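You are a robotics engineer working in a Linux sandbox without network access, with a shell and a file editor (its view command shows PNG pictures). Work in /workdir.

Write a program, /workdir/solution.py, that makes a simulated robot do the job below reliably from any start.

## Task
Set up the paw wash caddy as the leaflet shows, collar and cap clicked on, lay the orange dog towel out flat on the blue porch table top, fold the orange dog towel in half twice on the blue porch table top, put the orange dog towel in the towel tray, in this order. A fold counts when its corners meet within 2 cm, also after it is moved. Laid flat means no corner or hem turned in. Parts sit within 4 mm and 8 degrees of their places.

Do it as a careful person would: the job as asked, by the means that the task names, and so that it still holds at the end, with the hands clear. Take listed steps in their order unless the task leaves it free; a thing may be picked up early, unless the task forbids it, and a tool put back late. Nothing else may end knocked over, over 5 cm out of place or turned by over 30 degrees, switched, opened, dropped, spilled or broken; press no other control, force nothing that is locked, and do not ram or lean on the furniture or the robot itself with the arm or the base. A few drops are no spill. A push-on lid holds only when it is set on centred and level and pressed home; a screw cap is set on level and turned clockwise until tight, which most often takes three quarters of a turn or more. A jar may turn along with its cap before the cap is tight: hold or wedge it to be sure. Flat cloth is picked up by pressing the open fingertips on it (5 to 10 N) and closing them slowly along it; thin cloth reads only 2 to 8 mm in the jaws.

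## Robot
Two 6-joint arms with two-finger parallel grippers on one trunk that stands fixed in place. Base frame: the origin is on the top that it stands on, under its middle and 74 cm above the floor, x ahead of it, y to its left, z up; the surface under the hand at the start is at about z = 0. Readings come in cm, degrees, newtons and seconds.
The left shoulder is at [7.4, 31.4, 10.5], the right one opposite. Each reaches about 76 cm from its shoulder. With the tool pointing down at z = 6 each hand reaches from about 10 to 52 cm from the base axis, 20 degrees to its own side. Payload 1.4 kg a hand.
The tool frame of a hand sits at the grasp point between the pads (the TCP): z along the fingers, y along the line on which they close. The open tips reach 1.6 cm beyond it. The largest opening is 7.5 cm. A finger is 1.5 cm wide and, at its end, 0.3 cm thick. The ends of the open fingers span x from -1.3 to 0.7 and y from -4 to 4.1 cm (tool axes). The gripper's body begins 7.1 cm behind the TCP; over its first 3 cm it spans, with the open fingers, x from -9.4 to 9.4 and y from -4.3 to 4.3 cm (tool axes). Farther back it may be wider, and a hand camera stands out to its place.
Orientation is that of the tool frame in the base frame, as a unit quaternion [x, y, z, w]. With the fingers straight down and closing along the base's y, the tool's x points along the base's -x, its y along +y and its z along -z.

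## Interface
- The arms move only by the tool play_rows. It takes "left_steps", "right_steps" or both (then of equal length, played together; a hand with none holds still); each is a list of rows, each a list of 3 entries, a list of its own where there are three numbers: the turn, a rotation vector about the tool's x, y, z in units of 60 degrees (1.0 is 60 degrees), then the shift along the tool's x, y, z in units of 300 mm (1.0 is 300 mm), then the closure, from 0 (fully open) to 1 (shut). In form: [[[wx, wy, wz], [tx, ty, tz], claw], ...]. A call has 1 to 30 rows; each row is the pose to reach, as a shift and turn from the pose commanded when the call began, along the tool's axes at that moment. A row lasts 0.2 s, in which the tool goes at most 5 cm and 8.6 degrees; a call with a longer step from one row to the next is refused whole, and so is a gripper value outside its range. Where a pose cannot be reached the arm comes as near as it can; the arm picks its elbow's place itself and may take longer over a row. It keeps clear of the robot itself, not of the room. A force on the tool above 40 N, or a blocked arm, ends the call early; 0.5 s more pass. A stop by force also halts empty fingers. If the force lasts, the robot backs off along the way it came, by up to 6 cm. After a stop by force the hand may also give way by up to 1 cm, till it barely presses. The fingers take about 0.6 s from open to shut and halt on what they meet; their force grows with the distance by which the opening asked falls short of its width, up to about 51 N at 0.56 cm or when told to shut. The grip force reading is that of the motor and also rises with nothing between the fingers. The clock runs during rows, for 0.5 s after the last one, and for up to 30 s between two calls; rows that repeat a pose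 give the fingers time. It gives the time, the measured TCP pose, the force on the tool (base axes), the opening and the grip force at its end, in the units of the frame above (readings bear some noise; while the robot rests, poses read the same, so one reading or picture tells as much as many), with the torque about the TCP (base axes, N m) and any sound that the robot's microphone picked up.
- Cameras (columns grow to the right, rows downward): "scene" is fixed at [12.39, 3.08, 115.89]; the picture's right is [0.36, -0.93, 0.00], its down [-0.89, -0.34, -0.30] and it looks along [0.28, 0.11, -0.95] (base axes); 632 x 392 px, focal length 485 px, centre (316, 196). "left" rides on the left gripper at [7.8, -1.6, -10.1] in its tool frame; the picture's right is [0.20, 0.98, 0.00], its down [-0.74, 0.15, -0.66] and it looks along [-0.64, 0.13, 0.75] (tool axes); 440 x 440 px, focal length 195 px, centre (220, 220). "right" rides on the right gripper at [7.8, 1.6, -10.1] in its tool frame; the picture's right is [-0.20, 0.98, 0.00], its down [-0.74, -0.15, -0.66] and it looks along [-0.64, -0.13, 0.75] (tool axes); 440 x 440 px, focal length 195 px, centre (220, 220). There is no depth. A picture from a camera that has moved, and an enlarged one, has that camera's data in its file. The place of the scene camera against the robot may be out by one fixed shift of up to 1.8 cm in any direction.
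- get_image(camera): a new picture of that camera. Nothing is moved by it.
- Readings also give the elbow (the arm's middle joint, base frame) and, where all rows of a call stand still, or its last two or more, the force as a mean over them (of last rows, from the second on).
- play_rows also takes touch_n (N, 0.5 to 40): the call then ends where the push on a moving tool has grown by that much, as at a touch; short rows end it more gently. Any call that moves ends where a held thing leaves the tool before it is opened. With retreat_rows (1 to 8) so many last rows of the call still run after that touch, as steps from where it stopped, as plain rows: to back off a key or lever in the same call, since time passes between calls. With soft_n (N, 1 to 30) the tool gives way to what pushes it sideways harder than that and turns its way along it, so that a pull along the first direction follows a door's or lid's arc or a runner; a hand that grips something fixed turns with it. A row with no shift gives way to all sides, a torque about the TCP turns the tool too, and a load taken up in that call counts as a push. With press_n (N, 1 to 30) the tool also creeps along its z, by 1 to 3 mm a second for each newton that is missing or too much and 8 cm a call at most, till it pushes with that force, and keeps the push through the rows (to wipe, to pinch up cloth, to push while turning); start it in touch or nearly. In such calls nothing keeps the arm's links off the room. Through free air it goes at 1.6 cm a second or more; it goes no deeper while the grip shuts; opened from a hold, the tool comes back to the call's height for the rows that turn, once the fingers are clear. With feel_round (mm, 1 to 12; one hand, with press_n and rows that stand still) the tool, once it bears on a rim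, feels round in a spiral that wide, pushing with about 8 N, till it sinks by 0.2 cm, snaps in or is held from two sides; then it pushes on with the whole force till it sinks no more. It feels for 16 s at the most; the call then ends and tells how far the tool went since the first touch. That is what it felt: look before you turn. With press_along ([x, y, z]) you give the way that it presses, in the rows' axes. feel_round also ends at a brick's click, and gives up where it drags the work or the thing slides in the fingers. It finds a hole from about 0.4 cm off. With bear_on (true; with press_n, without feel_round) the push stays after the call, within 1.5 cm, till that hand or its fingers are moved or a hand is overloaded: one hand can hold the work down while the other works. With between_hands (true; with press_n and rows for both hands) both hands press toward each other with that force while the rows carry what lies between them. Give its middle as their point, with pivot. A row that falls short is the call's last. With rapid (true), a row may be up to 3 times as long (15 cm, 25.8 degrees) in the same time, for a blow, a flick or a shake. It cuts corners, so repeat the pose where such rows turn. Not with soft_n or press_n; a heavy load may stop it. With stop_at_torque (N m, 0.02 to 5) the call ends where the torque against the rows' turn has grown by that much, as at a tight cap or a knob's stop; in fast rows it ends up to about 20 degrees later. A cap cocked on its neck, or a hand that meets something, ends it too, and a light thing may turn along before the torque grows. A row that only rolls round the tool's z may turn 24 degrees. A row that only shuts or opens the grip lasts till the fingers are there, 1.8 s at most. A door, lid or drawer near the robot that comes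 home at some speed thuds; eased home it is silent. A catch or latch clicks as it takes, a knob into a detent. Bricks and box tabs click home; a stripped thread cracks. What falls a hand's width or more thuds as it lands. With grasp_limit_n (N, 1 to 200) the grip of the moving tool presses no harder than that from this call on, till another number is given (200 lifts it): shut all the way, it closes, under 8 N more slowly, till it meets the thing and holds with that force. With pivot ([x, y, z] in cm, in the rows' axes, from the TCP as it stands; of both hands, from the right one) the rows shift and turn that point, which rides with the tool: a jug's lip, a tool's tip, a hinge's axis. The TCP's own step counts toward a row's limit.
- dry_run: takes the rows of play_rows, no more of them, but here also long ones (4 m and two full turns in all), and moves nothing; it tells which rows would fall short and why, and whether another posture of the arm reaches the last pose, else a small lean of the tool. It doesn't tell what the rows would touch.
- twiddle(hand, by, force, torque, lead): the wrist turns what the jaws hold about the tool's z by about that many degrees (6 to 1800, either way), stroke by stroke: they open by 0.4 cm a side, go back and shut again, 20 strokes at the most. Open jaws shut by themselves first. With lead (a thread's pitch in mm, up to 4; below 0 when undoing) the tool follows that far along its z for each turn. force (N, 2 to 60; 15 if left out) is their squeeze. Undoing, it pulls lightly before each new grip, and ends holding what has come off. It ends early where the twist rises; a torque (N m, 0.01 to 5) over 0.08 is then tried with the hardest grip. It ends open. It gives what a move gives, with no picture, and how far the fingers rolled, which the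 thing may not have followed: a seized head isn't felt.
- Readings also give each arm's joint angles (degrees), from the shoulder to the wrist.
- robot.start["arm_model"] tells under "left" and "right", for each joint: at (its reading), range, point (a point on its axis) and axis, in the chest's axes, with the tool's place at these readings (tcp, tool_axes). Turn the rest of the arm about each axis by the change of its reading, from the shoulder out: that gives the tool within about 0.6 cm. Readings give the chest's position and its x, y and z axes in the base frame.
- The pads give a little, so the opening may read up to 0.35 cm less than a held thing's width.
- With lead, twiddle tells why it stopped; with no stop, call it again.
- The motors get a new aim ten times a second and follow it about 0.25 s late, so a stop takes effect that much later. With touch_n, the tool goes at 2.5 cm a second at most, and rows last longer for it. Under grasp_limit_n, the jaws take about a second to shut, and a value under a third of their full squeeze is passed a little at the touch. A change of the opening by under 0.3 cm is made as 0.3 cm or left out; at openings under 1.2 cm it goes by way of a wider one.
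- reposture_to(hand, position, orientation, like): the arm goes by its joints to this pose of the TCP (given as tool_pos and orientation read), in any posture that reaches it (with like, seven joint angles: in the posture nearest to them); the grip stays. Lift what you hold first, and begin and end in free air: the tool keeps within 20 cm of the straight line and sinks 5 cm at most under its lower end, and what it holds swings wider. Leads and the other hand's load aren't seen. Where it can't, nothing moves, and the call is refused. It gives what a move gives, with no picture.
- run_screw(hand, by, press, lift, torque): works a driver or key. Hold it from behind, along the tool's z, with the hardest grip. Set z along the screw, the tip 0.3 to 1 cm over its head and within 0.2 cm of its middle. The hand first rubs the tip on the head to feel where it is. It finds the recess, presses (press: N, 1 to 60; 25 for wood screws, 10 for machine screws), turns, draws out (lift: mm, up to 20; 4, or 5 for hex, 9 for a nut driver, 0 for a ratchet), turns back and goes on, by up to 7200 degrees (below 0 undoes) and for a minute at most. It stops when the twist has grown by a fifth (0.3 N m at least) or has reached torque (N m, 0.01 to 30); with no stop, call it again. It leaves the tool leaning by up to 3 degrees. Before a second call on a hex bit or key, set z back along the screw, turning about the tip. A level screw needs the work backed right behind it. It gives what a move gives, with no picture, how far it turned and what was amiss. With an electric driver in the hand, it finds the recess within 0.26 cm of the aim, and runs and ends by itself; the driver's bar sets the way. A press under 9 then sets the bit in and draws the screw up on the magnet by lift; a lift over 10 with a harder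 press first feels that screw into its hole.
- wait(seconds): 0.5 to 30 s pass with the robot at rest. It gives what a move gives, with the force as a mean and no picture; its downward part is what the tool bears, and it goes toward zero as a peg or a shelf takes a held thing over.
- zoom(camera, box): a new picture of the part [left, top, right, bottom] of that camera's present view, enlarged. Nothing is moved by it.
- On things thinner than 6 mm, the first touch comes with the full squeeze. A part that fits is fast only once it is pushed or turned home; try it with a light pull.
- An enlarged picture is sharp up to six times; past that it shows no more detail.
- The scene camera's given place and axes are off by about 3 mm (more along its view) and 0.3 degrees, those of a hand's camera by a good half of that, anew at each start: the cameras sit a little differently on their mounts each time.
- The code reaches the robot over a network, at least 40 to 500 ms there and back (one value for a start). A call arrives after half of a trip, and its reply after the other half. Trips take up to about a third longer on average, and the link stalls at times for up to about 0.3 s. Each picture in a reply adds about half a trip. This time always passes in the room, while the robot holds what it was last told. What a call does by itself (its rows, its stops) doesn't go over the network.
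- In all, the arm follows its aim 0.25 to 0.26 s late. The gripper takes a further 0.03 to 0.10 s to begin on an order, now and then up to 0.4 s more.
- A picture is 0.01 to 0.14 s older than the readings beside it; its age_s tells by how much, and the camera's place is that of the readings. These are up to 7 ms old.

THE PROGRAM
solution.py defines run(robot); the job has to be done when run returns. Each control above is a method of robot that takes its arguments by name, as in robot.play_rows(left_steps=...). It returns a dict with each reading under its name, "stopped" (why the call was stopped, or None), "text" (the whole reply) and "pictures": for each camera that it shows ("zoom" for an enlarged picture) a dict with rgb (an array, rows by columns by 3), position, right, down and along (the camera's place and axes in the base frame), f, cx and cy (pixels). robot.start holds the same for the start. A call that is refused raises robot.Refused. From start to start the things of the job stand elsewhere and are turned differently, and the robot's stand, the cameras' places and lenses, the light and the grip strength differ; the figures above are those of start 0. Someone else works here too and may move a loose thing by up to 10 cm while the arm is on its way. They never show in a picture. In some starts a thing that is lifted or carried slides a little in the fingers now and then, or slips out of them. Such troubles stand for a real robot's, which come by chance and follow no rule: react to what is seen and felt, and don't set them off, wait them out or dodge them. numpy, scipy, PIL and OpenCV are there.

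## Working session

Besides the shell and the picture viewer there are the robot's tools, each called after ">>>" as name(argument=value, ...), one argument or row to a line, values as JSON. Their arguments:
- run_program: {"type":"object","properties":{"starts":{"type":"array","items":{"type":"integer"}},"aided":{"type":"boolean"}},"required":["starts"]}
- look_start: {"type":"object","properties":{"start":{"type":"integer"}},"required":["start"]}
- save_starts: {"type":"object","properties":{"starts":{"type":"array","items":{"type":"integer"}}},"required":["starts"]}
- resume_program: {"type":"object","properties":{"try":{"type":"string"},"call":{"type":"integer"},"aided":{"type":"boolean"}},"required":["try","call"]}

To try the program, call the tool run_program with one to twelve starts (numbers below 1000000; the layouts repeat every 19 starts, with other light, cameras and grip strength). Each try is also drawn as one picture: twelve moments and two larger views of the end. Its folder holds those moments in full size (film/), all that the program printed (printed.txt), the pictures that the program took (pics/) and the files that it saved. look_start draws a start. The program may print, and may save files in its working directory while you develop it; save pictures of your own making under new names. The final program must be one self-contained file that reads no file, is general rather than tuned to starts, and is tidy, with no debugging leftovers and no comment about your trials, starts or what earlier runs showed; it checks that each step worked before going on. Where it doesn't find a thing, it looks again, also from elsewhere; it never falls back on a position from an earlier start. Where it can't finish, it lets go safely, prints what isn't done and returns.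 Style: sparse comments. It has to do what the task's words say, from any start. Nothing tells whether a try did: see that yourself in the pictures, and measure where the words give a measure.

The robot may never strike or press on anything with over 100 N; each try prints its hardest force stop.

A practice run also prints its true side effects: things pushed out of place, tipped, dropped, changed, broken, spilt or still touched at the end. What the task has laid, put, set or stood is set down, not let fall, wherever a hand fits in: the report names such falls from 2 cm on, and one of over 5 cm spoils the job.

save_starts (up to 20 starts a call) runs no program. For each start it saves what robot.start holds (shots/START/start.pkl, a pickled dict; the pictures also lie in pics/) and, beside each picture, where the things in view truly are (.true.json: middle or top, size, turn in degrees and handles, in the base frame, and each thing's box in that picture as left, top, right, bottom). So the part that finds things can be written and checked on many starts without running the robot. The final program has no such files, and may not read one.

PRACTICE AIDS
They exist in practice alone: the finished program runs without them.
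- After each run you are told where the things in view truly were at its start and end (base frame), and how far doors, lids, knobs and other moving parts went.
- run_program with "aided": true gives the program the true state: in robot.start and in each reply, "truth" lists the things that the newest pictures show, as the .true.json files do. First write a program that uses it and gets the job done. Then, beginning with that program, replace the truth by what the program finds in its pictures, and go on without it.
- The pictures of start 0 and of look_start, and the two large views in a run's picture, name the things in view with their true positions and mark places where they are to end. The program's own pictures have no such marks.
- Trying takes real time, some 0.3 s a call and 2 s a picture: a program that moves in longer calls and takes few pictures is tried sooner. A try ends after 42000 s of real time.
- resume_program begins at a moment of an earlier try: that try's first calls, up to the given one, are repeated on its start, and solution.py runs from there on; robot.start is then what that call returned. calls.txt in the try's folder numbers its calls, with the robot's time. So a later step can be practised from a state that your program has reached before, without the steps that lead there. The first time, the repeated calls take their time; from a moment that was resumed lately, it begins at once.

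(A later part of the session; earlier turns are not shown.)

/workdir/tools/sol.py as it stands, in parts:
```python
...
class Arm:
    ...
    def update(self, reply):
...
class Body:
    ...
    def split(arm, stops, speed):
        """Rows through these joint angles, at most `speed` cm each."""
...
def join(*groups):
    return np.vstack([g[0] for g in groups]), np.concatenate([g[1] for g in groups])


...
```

View /workdir/v/b.png

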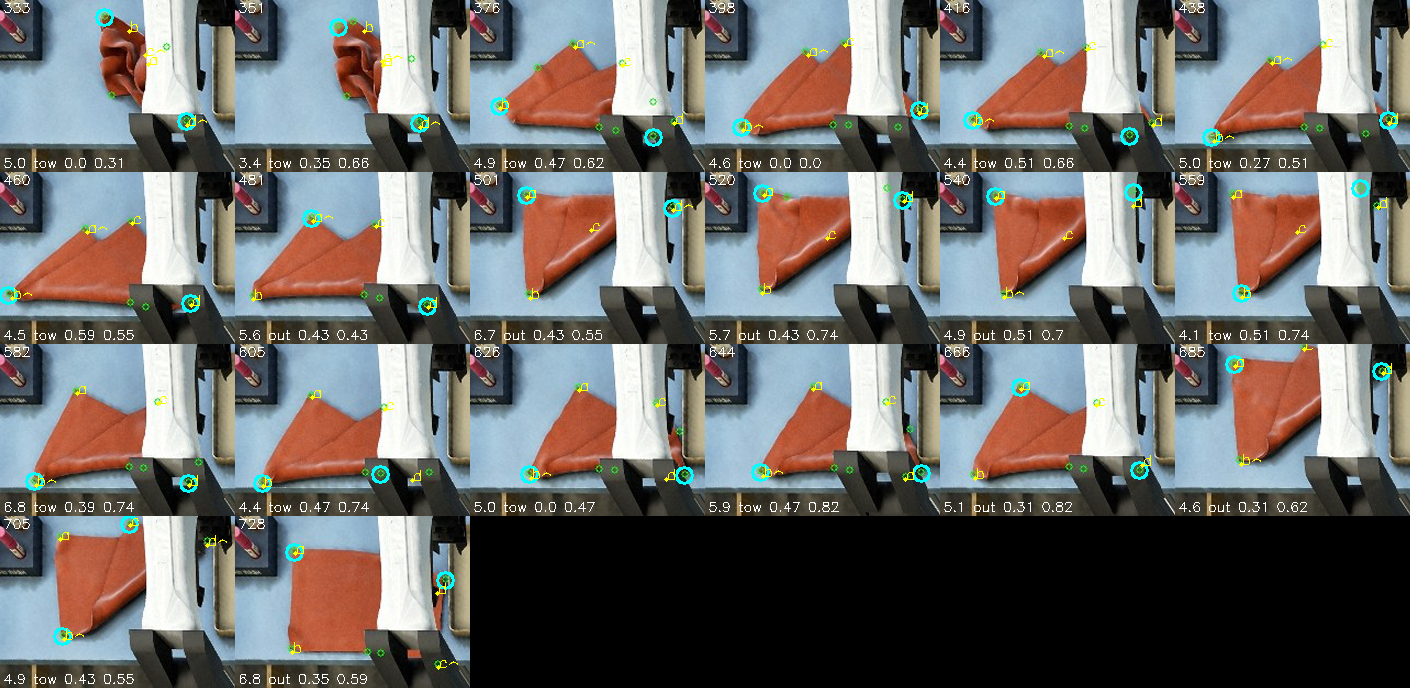

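View /workdir/v/c.png

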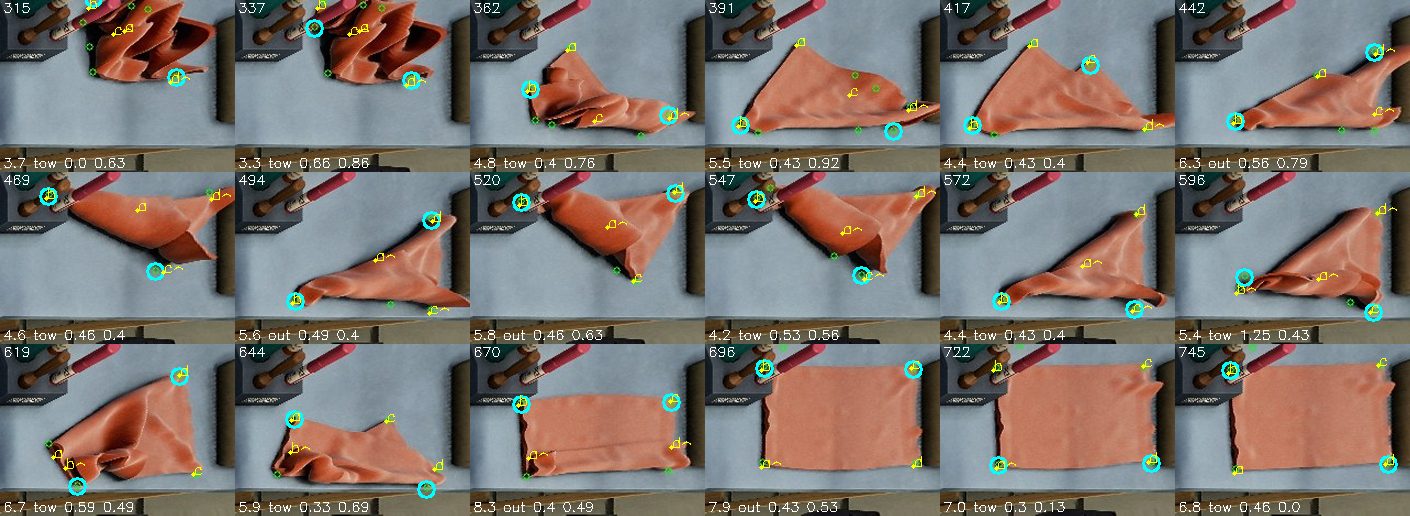

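View /workdir/v/a.png

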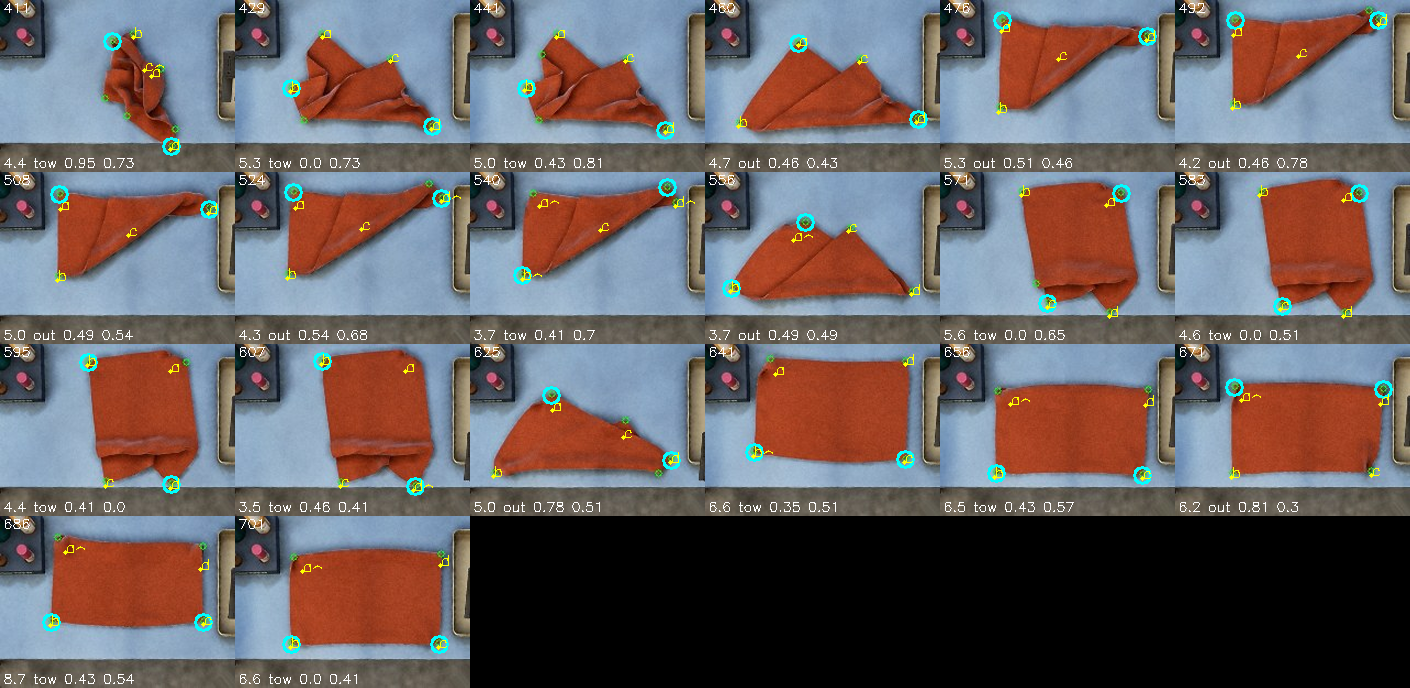

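```bash
cd /workdir && cat > tools/lifts.py <<'E'
"""table of spread lifts: truth before, pair, grips, truth after"""
import sys,re,glob,ast,numpy as np
def lifts(run):
    out=[];cur=None
    for l in open(run+'/log.txt'):
        m=re.match(r'\[(\d+) .*?\] towel (\[\[.*\]\]) open (\S+)',l)
        if m:
            c=np.array(ast.literal_eval(m[2]))
            if cur and 'ends' in cur: cur['after']=c;cur['open2']=float(m[3]);cur['call2']=int(m[1]);out.append(cur)
            cur=dict(run=run,call=int(m[1]),c=c,open=float(m[3]),failed=False)
        if not cur: continue
        m=re.match(r'\[(\d+) .*?\] pair (\S+) \[(.*?)\] \[(.*?)\] \S+ (\w+)',l)
        if m and m[5]!='None': cur.update(rating=float(m[2]),ends=np.array([m[3].split(),m[4].split()],float),way=m[5])
        m=re.match(r'\[(\d+) .*?\] grip (\S+) (\S+)$',l)
        if m: cur.setdefault('grip',(float(m[2]),float(m[3])))
        if 'FAILED' in l: cur['failed']=True
    for o in out:
        ids=[]
        for p in o['ends']:
            d=np.linalg.norm(o['c'][:,:2]-p[:2],axis=1); ids.append(int(d.argmin()) if d.min()<4.5 else -1)
        o['ids']=ids
        s=set(ids)
        o['kind']='none' if s=={-1} else 'one' if -1 in s or len(s)==1 else 'diag' if abs(ids[0]-ids[1])==2 else 'short' if s in({0,1},{2,3}) else 'long'
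        a=o['after']; L=np.linalg.norm(a-np.roll(a,-1,0),axis=1); D=np.linalg.norm(a[:2]-a[2:],axis=1)
        o['flat']=bool(np.all(np.abs(L-[27.3,41.4,27.3,41.4])<1.8) and D.min()>47.6)
    return out
if __name__=='__main__':
    L=[o for r in sorted(glob.glob('/workdir/runs/*')) if int(r.split('/')[-1][:3])>=int(sys.argv[1]) and glob.glob(r+'/log.txt') for o in lifts(r)]
    print(len(L),'lifts',sum(o['failed'] for o in L),'failed', len({o['run'] for o in L}),'runs')
    for lo,hi in((0,.33),(.33,.5),(.5,.7),(.7,.85),(.85,1.1)):
      for k in('long','short','diag','one','none'):
        for w in('toward','outward'):
            S=[o for o in L if lo<=o['open']<hi and o['kind']==k and o['way']==w]
            G=[o for o in S if not o['failed']]
            if G:
                o2=np.array([o['open2'] for o in G])
                print(f'open {lo}-{hi} {k:5s} {w:7s} n={len(S):3d} miss={len(S)-len(G):2d} flat={sum(o["flat"] for o in G):3d} >.8={np.sum(o2>.8):3d} >.7={np.sum(o2>.7):3d} med={np.median(o2):.2f}')
E
ls runs | cut -c1-3 | uniq -c | awk '$1>3' | tr '\n' ' '; python3 tools/lifts.py 60
```

```text
      6 011       4 027       4 028       8 038      12 043      12 062      12 134      12 136 536 lifts 121 failed 29 runs
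open 0-0.33 long  toward  n=  3 miss= 0 flat=  0 >.8=  0 >.7=  1 med=0.42
open 0-0.33 short toward  n=  1 miss= 0 flat=  0 >.8=  0 >.7=  0 med=0.47
open 0-0.33 diag  toward  n= 13 miss= 2 flat=  0 >.8=  0 >.7=  1 med=0.52
open 0-0.33 diag  outward n=  4 miss= 0 flat=  0 >.8=  0 >.7=  0 med=0.55
open 0-0.33 one   toward  n= 24 miss=11 flat=  0 >.8=  0 >.7=  0 med=0.51
open 0-0.33 none  toward  n=  8 miss= 4 flat=  0 >.8=  0 >.7=  1 med=0.59
open 0.33-0.5 long  toward  n= 10 miss= 1 flat=  0 >.8=  2 >.7=  3 med=0.49
open 0.33-0.5 long  outward n= 35 miss= 7 flat=  0 >.8=  5 >.7=  6 med=0.46
open 0.33-0.5 diag  toward  n= 15 miss= 4 flat=  0 >.8=  0 >.7=  0 med=0.59
open 0.33-0.5 diag  outward n=  8 miss= 1 flat=  1 >.8=  1 >.7=  1 med=0.45
open 0.33-0.5 one   toward  n= 24 miss= 5 flat=  0 >.8=  1 >.7=  1 med=0.55
open 0.33-0.5 one   outward n=  9 miss= 3 flat=  0 >.8=  1 >.7=  1 med=0.52
open 0.33-0.5 none  toward  n=  8 miss= 3 flat=  0 >.8=  0 >.7=  3 med=0.71
open 0.33-0.5 none  outward n=  2 miss= 0 flat=  0 >.8=  0 >.7=  1 med=0.60
open 0.5-0.7 long  toward  n= 16 miss= 2 flat=  2 >.8=  8 >.7= 10 med=0.89
open 0.5-0.7 long  outward n= 90 miss= 9 flat= 17 >.8= 35 >.7= 39 med=0.64
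open 0.5-0.7 diag  toward  n= 20 miss= 5 flat=  0 >.8=  0 >.7=  0 med=0.61
open 0.5-0.7 diag  outward n= 11 miss= 1 flat=  3 >.8=  6 >.7=  6 med=0.89
open 0.5-0.7 one   toward  n= 32 miss= 4 flat=  0 >.8=  2 >.7=  6 med=0.62
open 0.5-0.7 one   outward n= 10 miss= 6 flat=  0 >.8=  0 >.7=  1 med=0.60
open 0.5-0.7 none  toward  n= 31 miss= 9 flat=  0 >.8=  0 >.7=  0 med=0.52
open 0.7-0.85 long  toward  n= 11 miss= 2 flat=  5 >.8=  9 >.7=  9 med=0.98
open 0.7-0.85 long  outward n= 20 miss= 6 flat=  9 >.8= 12 >.7= 14 med=0.97
open 0.7-0.85 diag  toward  n=  8 miss= 4 flat=  0 >.8=  0 >.7=  0 med=0.61
open 0.7-0.85 one   toward  n=  9 miss= 3 flat=  0 >.8=  0 >.7=  1 med=0.60
open 0.85-1.1 long  toward  n= 49 miss=15 flat= 16 >.8= 33 >.7= 34 med=0.97
open 0.85-1.1 long  outward n= 58 miss=11 flat= 25 >.8= 47 >.7= 47 med=0.98
open 0.85-1.1 diag  toward  n=  4 miss= 1 flat=  0 >.8=  0 >.7=  0 med=0.61
open 0.85-1.1 one   toward  n=  1 miss= 0 flat=  0 >.8=  0 >.7=  0 med=0.58
```

```bash
cd /workdir && sed -n '/\[595 /,/\[607 /p' runs/136_start130/log.txt | cut -c1-220; sed -n 598,606p runs/136_start130/calls.txt | cut -c1-250; grep -n "def dbg_call" -A28 src/dbg.py; nproc; free -g | head -2
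```

```text
[595 t=1036 r=3148] towel [[52.5, -12.5, 0.3], [54.0, 10.0, 0.5], [21.0, 5.1, 0.3], [20.6, -12.6, 0.5]] open 0.77 top 3.5
[595 t=1036 r=3150] pair 4.4 [54.85  9.7   0.  ] [ 21.55 -12.95   0.  ] 40.27297480941774 toward
[595 t=1036 r=3150] travel left [51.93  8.47 10.67] height None room 3.4 2.0
[596 t=1043 r=3155] travel right [ 24.89 -12.82  10.6 ] height None room 3.4 2.0
[600 t=1050 r=3169] pressed [-0.2  -0.11  0.6   6.6 ] [-0.11 -0.21  0.12 10.9 ]
[600 t=1050 r=3169] share 1
[600 t=1050 r=3169] share 1
[601 t=1053 r=3191] shut [ 0.47  0.38  0.81  0.41 32.4 ] [-0.5  -1.25  0.11  0.35  8.7 ]
[602 t=1055 r=3204] grip 0.41 0.0
[604 t=1059 r=3219] FAILED the fingers missed the towel
[604 t=1059 r=3219] travel left [27.75 40.15 22.  ] height None room 7.2 2.0
[605 t=1062 r=3222] travel right [ 23.   -29.99  22.  ] height None room 5.8 2.0
[607 t=1065 r=3225] towel [[52.5, -12.7, 0.3], [54.4, 10.4, 0.5], [21.0, 5.2, 0.3], [20.0, -14.9, 0.7]] open 0.78 top 3.5
598 1047.5 s play_rows
599 1049.0 s play_rows
600 1050.2 s play_rows
601 1053.4 s play_rows
602 1055.2 s play_rows
603 1056.9 s play_rows
604 1058.8 s play_rows
605 1062.5 s play_rows
606 1065.1 s play_rows
11:def dbg_call(body, name, args, reply):
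12-    _STATE['n'] += 1
13-    _STATE['time'] = reply.get('time', _STATE['time'])
14-    for t in reply.get('truth', []) or []:
15-        _STATE['truth'][t['name']] = t
16-    _STATE['reply'] = reply
17-    if 'left_moment' in reply:
18-        _STATE.setdefault('trace', []).append((_STATE['n'], name, [(a.aim.copy(), a.q.copy(), a.force.copy(), np.array(reply[a.side + '_moment']), a.opening) for a in body.arms]))
19-    known = ('stopped', 'text', 'time', 'truth', 'pictures', 'taken', 'chest position', 'chest axes')
20-    known += ('stops so far',)
21-    extra = {k: v for k, v in reply.items() if k not in known and not k.startswith(('left_', 'right_')) and 'joints allow' not in k and 'times; it has' not in k}
22-    if reply.get('stopped') or extra:
23-        dbg('   reply', name, reply.get('stopped'), extra)
24-
25-
26-def truth(name):
27-    for k, t in _STATE['truth'].items():
28-        if name in k:
29-            return t
30-
31-
32-def dbg_img(name, img):
33-    cv2.imwrite(f"d{_STATE['n']:04d}_{name}.jpg", np.ascontiguousarray(img[..., ::-1]), [cv2.IMWRITE_JPEG_QUALITY, 88])
34-
35-
36-def dbg_save(name, obj):
37-    pickle.dump(obj, open(f"d{_STATE['n']:04d}_{name}.pkl", 'wb'))
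38-
39-
2
               total        used        free      shared  buff/cache   available
Mem:               3           0           3           0           0           3
```

```bash
cd /workdir && cat > /tmp/pm.py <<'E'
import sys,re,glob,ast,numpy as np
R=[]
for run in sorted(glob.glob('/workdir/runs/13[46]*'))+sorted(glob.glob('/workdir/runs/062*')):
    cur=None
    for l in open(run+'/log.txt'):
        m=re.match(r'\[(\d+) .*?\] towel (\[\[.*\]\]) open (\S+)',l)
        if m: c=np.array(ast.literal_eval(m[2])); op=float(m[3]); cur=None
        m=re.match(r'\[(\d+) .*?\] pair (\S+) \[(.*?)\] \[(.*?)\] \S+ (\w+)',l)
        if m and m[5]!='None': cur=dict(run=run[-3:],call=int(m[1]),ends=np.array([m[3].split(),m[4].split()],float),hov=[],share=[],c=c,op=op)
        if not cur: continue
        m=re.search(r'travel \w+ \[(.*?)\]',l)
        if m: cur['hov'].append(np.array(m[1].split(),float))
        m=re.search(r'share (\S+)',l)
        if m: cur['share'].append(float(m[1]))
        for k in('pressed','shut'):
            m=re.search(k+r' \[(.*?)\] \[(.*?)\]',l)
            if m: cur[k]=np.array([m[1].split(),m[2].split()],float)
        m=re.match(r'\[(\d+) .*?\] grip (\S+) (\S+)$',l)
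        if m and 'pressed' in cur:
            for k in(0,1):
                e=cur['ends'][k]; d=np.linalg.norm(cur['c'][:,:2]-e[:2],axis=1)
                R.append((cur['run'],cur['call'],k,e[0],e[1],np.hypot(e[0]-7,abs(e[1])-30.5),cur['pressed'][k][2],cur['pressed'][k][3],np.hypot(*cur['shut'][k][:2]),cur['shut'][k][2],cur['share'][k] if cur['share'] else 1,d.min(),cur['c'][d.argmin(),2],cur['op'],float(m[2+k])))
            cur=None
N='arm x y r pz Fz shutoff shutz share dcorner zc open grip'.split()
A=np.array([r[2:] for r in R]); miss=A[:,-1]<0.22
print(len(A),miss.mean(), 'zero',(A[:,-1]<0.1).mean())
for j,n in enumerate(N[:-1]):
    q=np.unique(np.percentile(A[:,j],[0,12,25,50,75,88,100]))
    print(n,' '.join(f'[{a:.2f}..{b:.2f}] {miss[(A[:,j]>=a)&(A[:,j]<=b)].mean():.2f}' for a,b in zip(q,q[1:])) if len(q)>2 else [round(miss[A[:,j]==v].mean(),2) for v in q])
import collections
c=collections.defaultdict(lambda:[0,0,0,0])
for r,m in zip(R,miss): c[r[0]][2*r[2]]+=m; c[r[0]][2*r[2]+1]+=1
print({k:f'{v[0]}/{v[1]} {v[2]}/{v[3]}' for k,v in c.items()})
for r,m in zip(R,miss):
    if m and r[0] in('125','130','131','128','200'): print(r[:3],np.round(r[3:],2).tolist())
E
python3 /tmp/pm.py
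```

```text
1088 0.10845588235294118 zero 0.10110294117647059
arm [0.00..0.50] 0.11 [0.50..1.00] 0.10
x [17.80..25.15] 0.16 [25.15..27.25] 0.07 [27.25..38.28] 0.10 [38.28..51.40] 0.09 [51.40..53.80] 0.15 [53.80..61.75] 0.10
y [-27.35..-22.25] 0.11 [-22.25..-20.75] 0.11 [-20.75..-1.18] 0.09 [-1.18..18.25] 0.14 [18.25..20.20] 0.09 [20.20..31.45] 0.08
r [14.52..21.14] 0.09 [21.14..23.64] 0.13 [23.64..33.39] 0.11 [33.39..46.40] 0.09 [46.40..48.82] 0.11 [48.82..59.57] 0.14
pz [-0.28..0.12] 0.19 [0.12..0.19] 0.11 [0.19..0.33] 0.09 [0.33..0.48] 0.10 [0.48..0.67] 0.11 [0.67..2.16] 0.11
Fz [4.40..9.20] 0.09 [9.20..10.10] 0.10 [10.10..11.60] 0.12 [11.60..13.50] 0.10 [13.50..14.70] 0.14 [14.70..21.70] 0.07
shutoff [0.05..0.59] 0.18 [0.59..0.74] 0.06 [0.74..0.94] 0.05 [0.94..1.15] 0.12 [1.15..1.29] 0.14 [1.29..2.36] 0.17
shutz [-0.23..0.13] 0.15 [0.13..0.19] 0.09 [0.19..0.33] 0.10 [0.33..0.47] 0.09 [0.47..0.65] 0.11 [0.65..2.08] 0.11
share [np.float64(0.11)]
dcorner [0.00..0.35] 0.05 [0.35..0.49] 0.14 [0.49..0.78] 0.11 [0.78..2.64] 0.10 [2.64..7.68] 0.05 [7.68..19.48] 0.22
zc [0.10..0.30] 0.13 [0.30..0.70] 0.11 [0.70..1.20] 0.10 [1.20..4.80] 0.08
open [0.21..0.36] 0.13 [0.36..0.47] 0.14 [0.47..0.56] 0.08 [0.56..0.80] 0.09 [0.80..0.96] 0.12 [0.96..1.00] 0.14
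{'112': '0/7 0/7', '113': '1/9 1/9', '114': '1/12 0/12', '117': '2/19 4/19', '118': '1/36 9/36', '119': '2/4 0/4', '120': '3/22 0/22', '121': '1/15 1/15', '122': '0/19 4/19', '123': '2/24 0/24', '115': '0/12 0/12', '125': '8/19 7/19', '126': '1/13 2/13', '127': '2/21 0/21', '128': '0/16 3/16', '130': '4/20 1/20', '131': '2/18 3/18', '200': '3/13 0/13', '211': '3/20 1/20', '213': '1/18 2/18', '100': '1/3 0/3', '101': '0/9 0/9', '102': '2/9 0/9', '103': '4/36 3/36', '105': '6/43 2/43', '107': '6/25 4/25', '108': '6/50 3/50', '109': '0/4 0/4', '110': '0/28 6/28'}
('125', 504, 0) [52.9, 4.9, 52.56, 0.94, 10.3, 0.57, 0.93, 1.0, 8.71, 0.3, 0.36, 0.0]
('125', 504, 1) [24.25, -11.3, 25.81, 0.53, 14.1, 0.97, 0.44, 1.0, 8.7, 1.0, 0.36, 0.0]
('125', 516, 0) [53.35, 5.35, 52.73, 0.8, 5.5, 0.54, 0.8, 1.0, 8.84, 0.3, 0.38, 0.0]
('125', 516, 1) [22.9, -10.1, 25.86, 0.43, 13.3, 1.27, 0.43, 1.0, 11.23, 1.0, 0.38, 0.0]
('125', 528, 1) [32.65, -17.9, 28.58, 0.49, 13.8, 0.63, 0.37, 1.0, 0.52, 0.3, 0.39, 0.16]
('125', 540, 1) [32.35, -18.95, 27.86, 0.42, 12.3, 0.35, 0.38, 1.0, 0.57, 0.3, 0.39, 0.0]
('125', 552, 0) [52.75, 4.6, 52.57, 0.85, 9.1, 0.52, 0.91, 1.0, 8.86, 0.3, 0.39, 0.0]
('125', 564, 0) [53.2, 4.75, 52.89, 0.55, 14.5, 0.85, 0.48, 1.0, 8.85, 0.3, 0.39, 0.0]
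('125', 576, 0) [42.4, 12.7, 39.62, 0.71, 12.4, 0.65, 0.68, 1.0, 13.83, 0.3, 0.39, 0.02]
('125', 576, 1) [22.6, -11.6, 24.51, 0.43, 14.4, 1.38, 0.4, 1.0, 11.61, 1.0, 0.39, 0.0]
('125', 588, 0) [52.9, 3.7, 53.15, 0.55, 12.6, 0.72, 0.66, 1.0, 8.65, 0.3, 0.41, 0.0]
('125', 635, 1) [52.0, -21.65, 45.86, 0.53, 10.8, 1.31, 0.51, 1.0, 6.01, 0.3, 0.58, 0.0]
('125', 647, 0) [51.85, 20.8, 45.89, 0.19, 4.4, 1.04, 0.21, 1.0, 0.25, 0.4, 0.6, 0.0]
('125', 647, 1) [51.55, -21.95, 45.36, 0.47, 13.3, 1.24, 0.54, 1.0, 4.54, 0.3, 0.6, 0.0]
('125', 679, 0) [45.25, 22.15, 39.15, -0.01, 8.0, 1.09, 0.05, 1.0, 0.51, 0.3, 0.95, 0.0]
('128', 500, 1) [46.45, -6.8, 46.02, 1.22, 16.2, 0.26, 1.16, 1.0, 8.88, 0.3, 0.23, 0.13]
('128', 512, 1) [46.75, -6.95, 46.2, 1.19, 14.3, 1.0, 1.12, 1.0, 9.08, 0.3, 0.24, 0.15]
('128', 624, 1) [53.35, -21.05, 47.3, 0.77, 14.2, 1.06, 0.82, 1.0, 0.38, 0.4, 0.83, 0.0]
('130', 429, 0) [35.8, 18.4, 31.24, 0.56, 11.7, 0.31, 0.49, 1.0, 0.89, 0.3, 0.48, 0.0]
('130', 571, 0) [23.95, 4.45, 31.08, 0.28, 13.2, 0.68, 0.29, 1.0, 0.98, 0.3, 0.74, 0.0]
('130', 583, 0) [23.2, 4.6, 30.55, 0.27, 11.5, 0.99, 0.29, 1.0, 0.98, 0.3, 0.76, 0.0]
('130', 595, 1) [21.55, -12.95, 22.8, 0.12, 10.9, 1.35, 0.11, 1.0, 1.01, 0.5, 0.77, 0.0]
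('130', 701, 0) [24.85, 18.4, 21.56, 0.27, 11.6, 0.94, 0.32, 1.0, 0.9, 0.4, 0.89, 0.0]
('131', 337, 0) [51.4, 3.55, 51.94, 0.27, 11.2, 1.16, 0.28, 1.0, 0.43, 0.3, 0.74, 0.0]
('131', 392, 1) [23.65, -20.75, 19.29, 0.26, 12.5, 1.08, 0.22, 1.0, 0.45, 0.4, 0.93, 0.0]
('131', 427, 1) [21.4, -20.9, 17.31, 0.23, 11.3, 1.24, 0.23, 1.0, 0.0, 0.7, 0.96, 0.0]
('131', 576, 0) [53.5, 19.15, 47.87, 0.25, 9.8, 0.73, 0.3, 1.0, 0.4, 0.7, 1.0, 0.0]
('131', 592, 1) [27.25, -22.4, 21.81, 0.21, 12.3, 1.22, 0.18, 1.0, 0.11, 0.5, 1.0, 0.0]
('200', 673, 0) [48.7, 13.9, 44.88, 0.56, 10.8, 0.12, 0.55, 1.0, 0.5, 0.3, 0.48, 0.0]
('200', 685, 0) [49.15, 13.75, 45.36, 0.4, 13.4, 0.51, 0.41, 1.0, 0.38, 0.3, 0.48, 0.0]
('200', 697, 0) [49.9, 14.35, 45.84, 0.39, 13.4, 0.45, 0.38, 1.0, 0.43, 0.3, 0.49, 0.0]
```

```bash
cd /workdir && python3 tools/sheets.py 136_start131 0 18 1.1 6; cp v/a.png v/b.png; python3 tools/sheets.py 136_start128 0 24 1.1 6; grep -E "\] towel" runs/136_start131/log.txt | sed -n 8,20p | cut -c1-150
```

```text
[443 t=792 r=1849] towel [[48.5, 19.0, 0.3], [21.9, 19.1, 0.6], [21.1, -21.9, 0.3], [45.6, -18.2, 0.3]] open 0.99 top 1.7
[462 t=848 r=2017] towel [[53.0, 18.2, 0.3], [26.6, 18.6, 0.6], [26.3, -23.0, 0.3], [50.0, -16.1, 0.3]] open 0.98 top 2.1
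[481 t=905 r=2236] towel [[49.1, 19.2, 0.6], [22.4, 18.4, 0.3], [22.5, -21.0, 0.4], [49.4, -22.4, 0.3]] open 0.97 top 1.2
[500 t=966 r=2460] towel [[53.2, 19.0, 0.3], [26.5, 19.4, 0.3], [26.9, -22.2, 0.3], [53.5, -22.1, 0.3]] open 1.0 top 1.0
[519 t=1024 r=2679] towel [[52.7, 19.6, 0.3], [25.7, 19.3, 0.3], [27.0, -22.3, 0.3], [53.4, -21.6, 0.3]] open 0.99 top 1.0
[538 t=1080 r=2858] towel [[49.0, 19.3, 0.3], [22.1, 18.1, 0.3], [22.1, -21.5, 0.4], [48.8, -22.4, 0.3]] open 0.98 top 1.2
[557 t=1136 r=3048] towel [[49.0, 19.1, 0.3], [22.4, 18.8, 0.3], [21.6, -20.9, 0.4], [48.6, -22.5, 0.3]] open 0.96 top 1.3
[576 t=1192 r=3224] towel [[53.7, 18.8, 0.7], [27.0, 19.2, 0.5], [26.9, -22.3, 0.5], [53.3, -22.2, 0.3]] open 1.0 top 1.0
[592 t=1238 r=3310] towel [[54.3, 18.6, 0.7], [26.9, 19.0, 0.5], [27.2, -22.5, 0.5], [53.4, -22.7, 0.4]] open 1.0 top 1.0
[608 t=1279 r=3390] towel [[53.0, 18.5, 0.7], [25.6, 16.6, 0.4], [27.2, -24.5, 0.6], [54.1, -22.8, 0.4]] open 1.0 top 1.0
[627 t=1342 r=3566] towel [[48.1, 21.0, 0.3], [20.9, 19.4, 0.4], [21.6, -20.6, 0.8], [48.7, -20.6, 0.3]] open 0.98 top 1.4
[666 t=1411 r=3755] towel [[33.6, 20.6, 0.3], [36.1, 19.0, 0.8], [36.9, -21.9, 1.0], [36.5, -20.7, 0.3]] open 0.51 top 2.1
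[697 t=1462 r=3949] towel [[34.5, 3.4, 2.6], [36.0, 2.4, 1.4], [36.6, 2.6, 0.8], [36.1, 3.4, 0.3]] open 0.26 top 3.4
```

View /workdir/v/b.png

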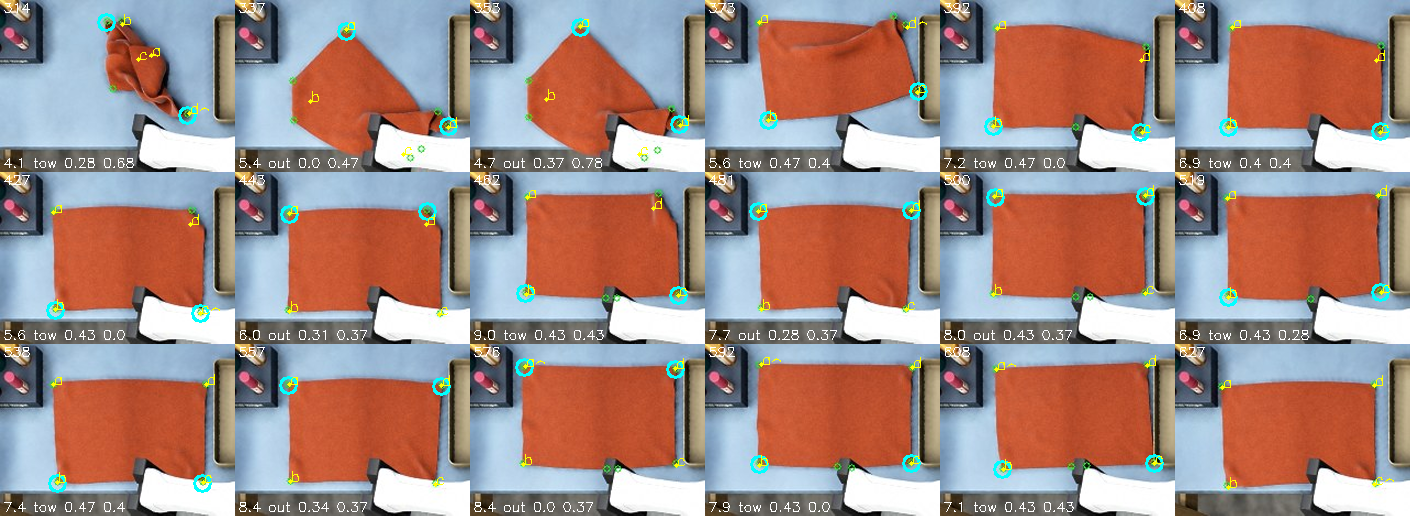

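View /workdir/v/a.png

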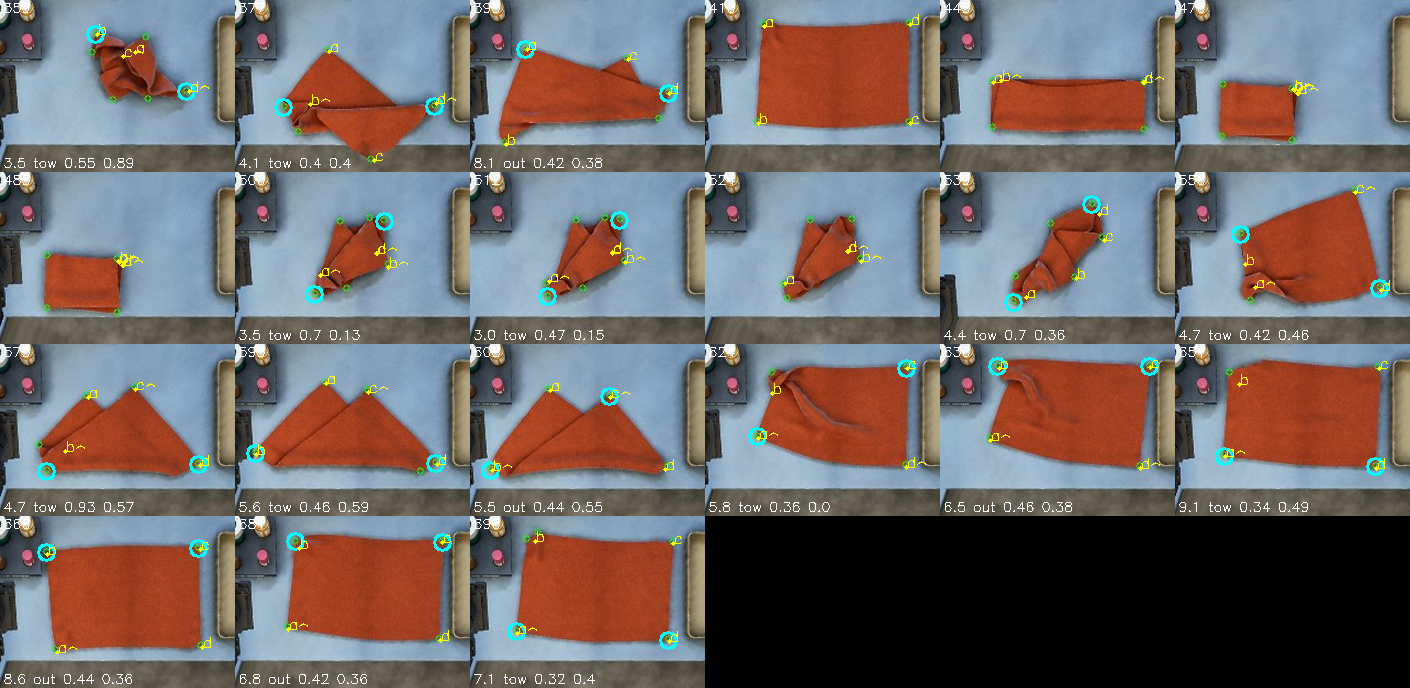

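```bash
cd /workdir && ls runs/136_start213/pics | tail -8; cat runs/136_start213/pics/$(ls runs/136_start213/pics | grep json | tail -1); echo; ls runs/136_start213 | grep ck_ | tr '\n' ' '; grep -n "def dbg_keep" -A14 src/dbg.py; sed -n 1,60p src/f_find.py; du -sh runs; df -h /workdir | tail -1
```

```text
793_left.json
793_left.png
795_left.json
795_left.png
798_right.json
798_right.png
800_right.json
800_right.png
{"position": [30.25, -16.2, 25.39], "right": [-0.2123, 0.9754, 0.0596], "down": [0.6439, 0.0937, 0.7594], "along": [0.7351, 0.1995, -0.648], "f": 195.4, "cx": 220.0, "cy": 220.0, "age_s": 0.041}
ck_both_300.pkl ck_spread_315.pkl ck_spread_337.pkl ck_spread_362.pkl ck_spread_391.pkl ck_spread_417.pkl ck_spread_442.pkl ck_spread_469.pkl ck_spread_494.pkl ck_spread_520.pkl ck_spread_547.pkl ck_spread_572.pkl ck_spread_596.pkl ck_spread_619.pkl ck_spread_644.pkl ck_spread_670.pkl ck_spread_696.pkl ck_spread_722.pkl ck_spread_745.pkl 47:def dbg_keep(w, name):
48-    _register()
49-    robot, w.robot = w.robot, None
50-    pickle.dump((w, _STATE['n'], _STATE['truth']), open(f"ck_{name}_{_STATE['n']}.pkl", 'wb'))
51-    w.robot = robot
52-
53-
54-def dbg_resume(robot, path, cls=None):
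55-    _register()
56-    w, _STATE['n'], _STATE['truth'] = pickle.load(open('/workdir/runs/' + path, 'rb'))
57-    w.robot = robot
58-    if hasattr(w.survey, 'caddies'):
59-        w.survey.places = w.survey.__dict__.pop('caddies')
60-        w.marks, w.index = {'caddy': Caddy(w.filled), 'tray': Tray()}, {'caddy': len(w.survey.places) - 1}
61-    if cls:
# Hue (degrees), its spread, least saturation and the range of brightness, all against the table top.
COLOURS = {'teal': (176, 16, 0.42, -2.4, 0.2), 'lime': (253, 14, 0.5, -2.0, 0.5), 'pink': (18, 14, 0.42, -1.9, 0.3),
           'amber': (300, 13, 0.42, -1.4, 0.4), 'wood': (312, 12, 0.38, -2.4, -0.3), 'wax': (293, 18, 0.18, -0.7, 0.7),
           'towel': (331, 10, 0.6, -2.8, 0.2)}
TABLE_TINT = vec(-0.17, 0.14)


def tints(rgb, blur=0.7):
    L = np.log(blurred(rgb, blur) + 4)
    return np.dstack([L[..., 0] - L[..., 1], L[..., 2] - L[..., 1], L.mean(2)])


def table_tone(view, blockers):
    """The tints of the bare table top in this view."""
    X = np.array([(x, y, 0) for x in range(24, 58) for y in range(-22, 68)], float)
    uv = view.project(X)
    t = sample(tints(view.rgb), uv[view.inside(uv) & ~hidden(view, X, blockers)])
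    t = t[(np.abs(t[:, :2] - TABLE_TINT).max(1) < 0.3) & (t[:, 2] > np.median(t[:, 2]) - 0.15)]
    if len(t) < 20:
        raise Failed('the table top is not in view')
    return np.median(t[t[:, 1] - t[:, 0] >= np.percentile(t[:, 1] - t[:, 0], 30)], 0)


def ramp(v, lo, hi):
    return np.clip((v - lo) / (hi - lo), 0, 1)


def colour_maps(rgb, table, names=None):
    """How well each pixel fits each colour, from 0 to 1."""
    t = tints(rgb) - np.float32(np.r_[table[:2] - TABLE_TINT, table[2]])
    a, b, light = t[..., 0], t[..., 1], t[..., 2]
    hue, strength = np.degrees(np.arctan2(b, a)), np.hypot(a, b)
    maps = {name: np.exp(-(wrap(hue - h) / (1.3 * spread)) ** 4) * ramp(strength, 0.6 * least, least)
            * ramp(light, lo - 0.3, lo) * ramp(light, hi + 0.3, hi)
            for name, (h, spread, least, lo, hi) in COLOURS.items() if names is None or name in names}
    if 'wood' in maps:
        maps['wood'] *= 1 - 0.8 * cv2.dilate(cv2.erode(maps['towel'], np.ones((3, 3))), np.ones((5, 5)))
    pale = ramp(np.hypot(a - 0.03, b + 0.04), 0.24, 0.14) * ramp(b - a, 0.2, 0.08)
    maps['white'] = pale * ramp(light, -1.3, -0.9)
    maps['label'] = ramp(np.hypot(a - 0.1, b + 0.13), 0.35, 0.2) * ramp(light, -1.4, -1.0)
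    if 'wax' in maps:
        maps['wax'] = np.maximum(maps['wax'], ramp(light, -0.1, 0.1) * ramp(b, 0.0, -0.05) * ramp(strength, 0.4, 0.3))
    maps['red'] = ramp(a, 0.18, 0.46) * ramp(b, 0.15, 0.0)
    maps['bristle'] = ramp(np.hypot(a - 0.05, b + 0.15), 0.35, 0.2) * ramp(light, -0.1, -0.4) * ramp(light, -2.2, -1.8)
    return {name: m.astype(np.float32) for name, m in maps.items()}


def silhouette(view, part, T, grow=0.0):
    """Convex outline of a part in the picture."""
    P = np.vstack([ring(r + grow, z + grow * np.sign(z - 1), 14)[0] for r, z in zip(part.r[:-1], part.z[:-1])])
    return cv2.convexHull(np.clip(view.project(apply(T, P)), -3000, 3000).astype(np.int32))


class Evidence:
    """The colours of a view, and which of its pixels are free of the robot and of what is known."""

    def __init__(self, view, table, blockers):
        self.view, self.maps = view, colour_maps(view.rgb, table)
        self.free = np.ones(view.rgb.shape[:2], np.float32)
        depth = (blockers[0] - view.eye) @ view.T[:3, 2]
8.8G	runs
/dev/vda        252G   11G   71G  14% /
```

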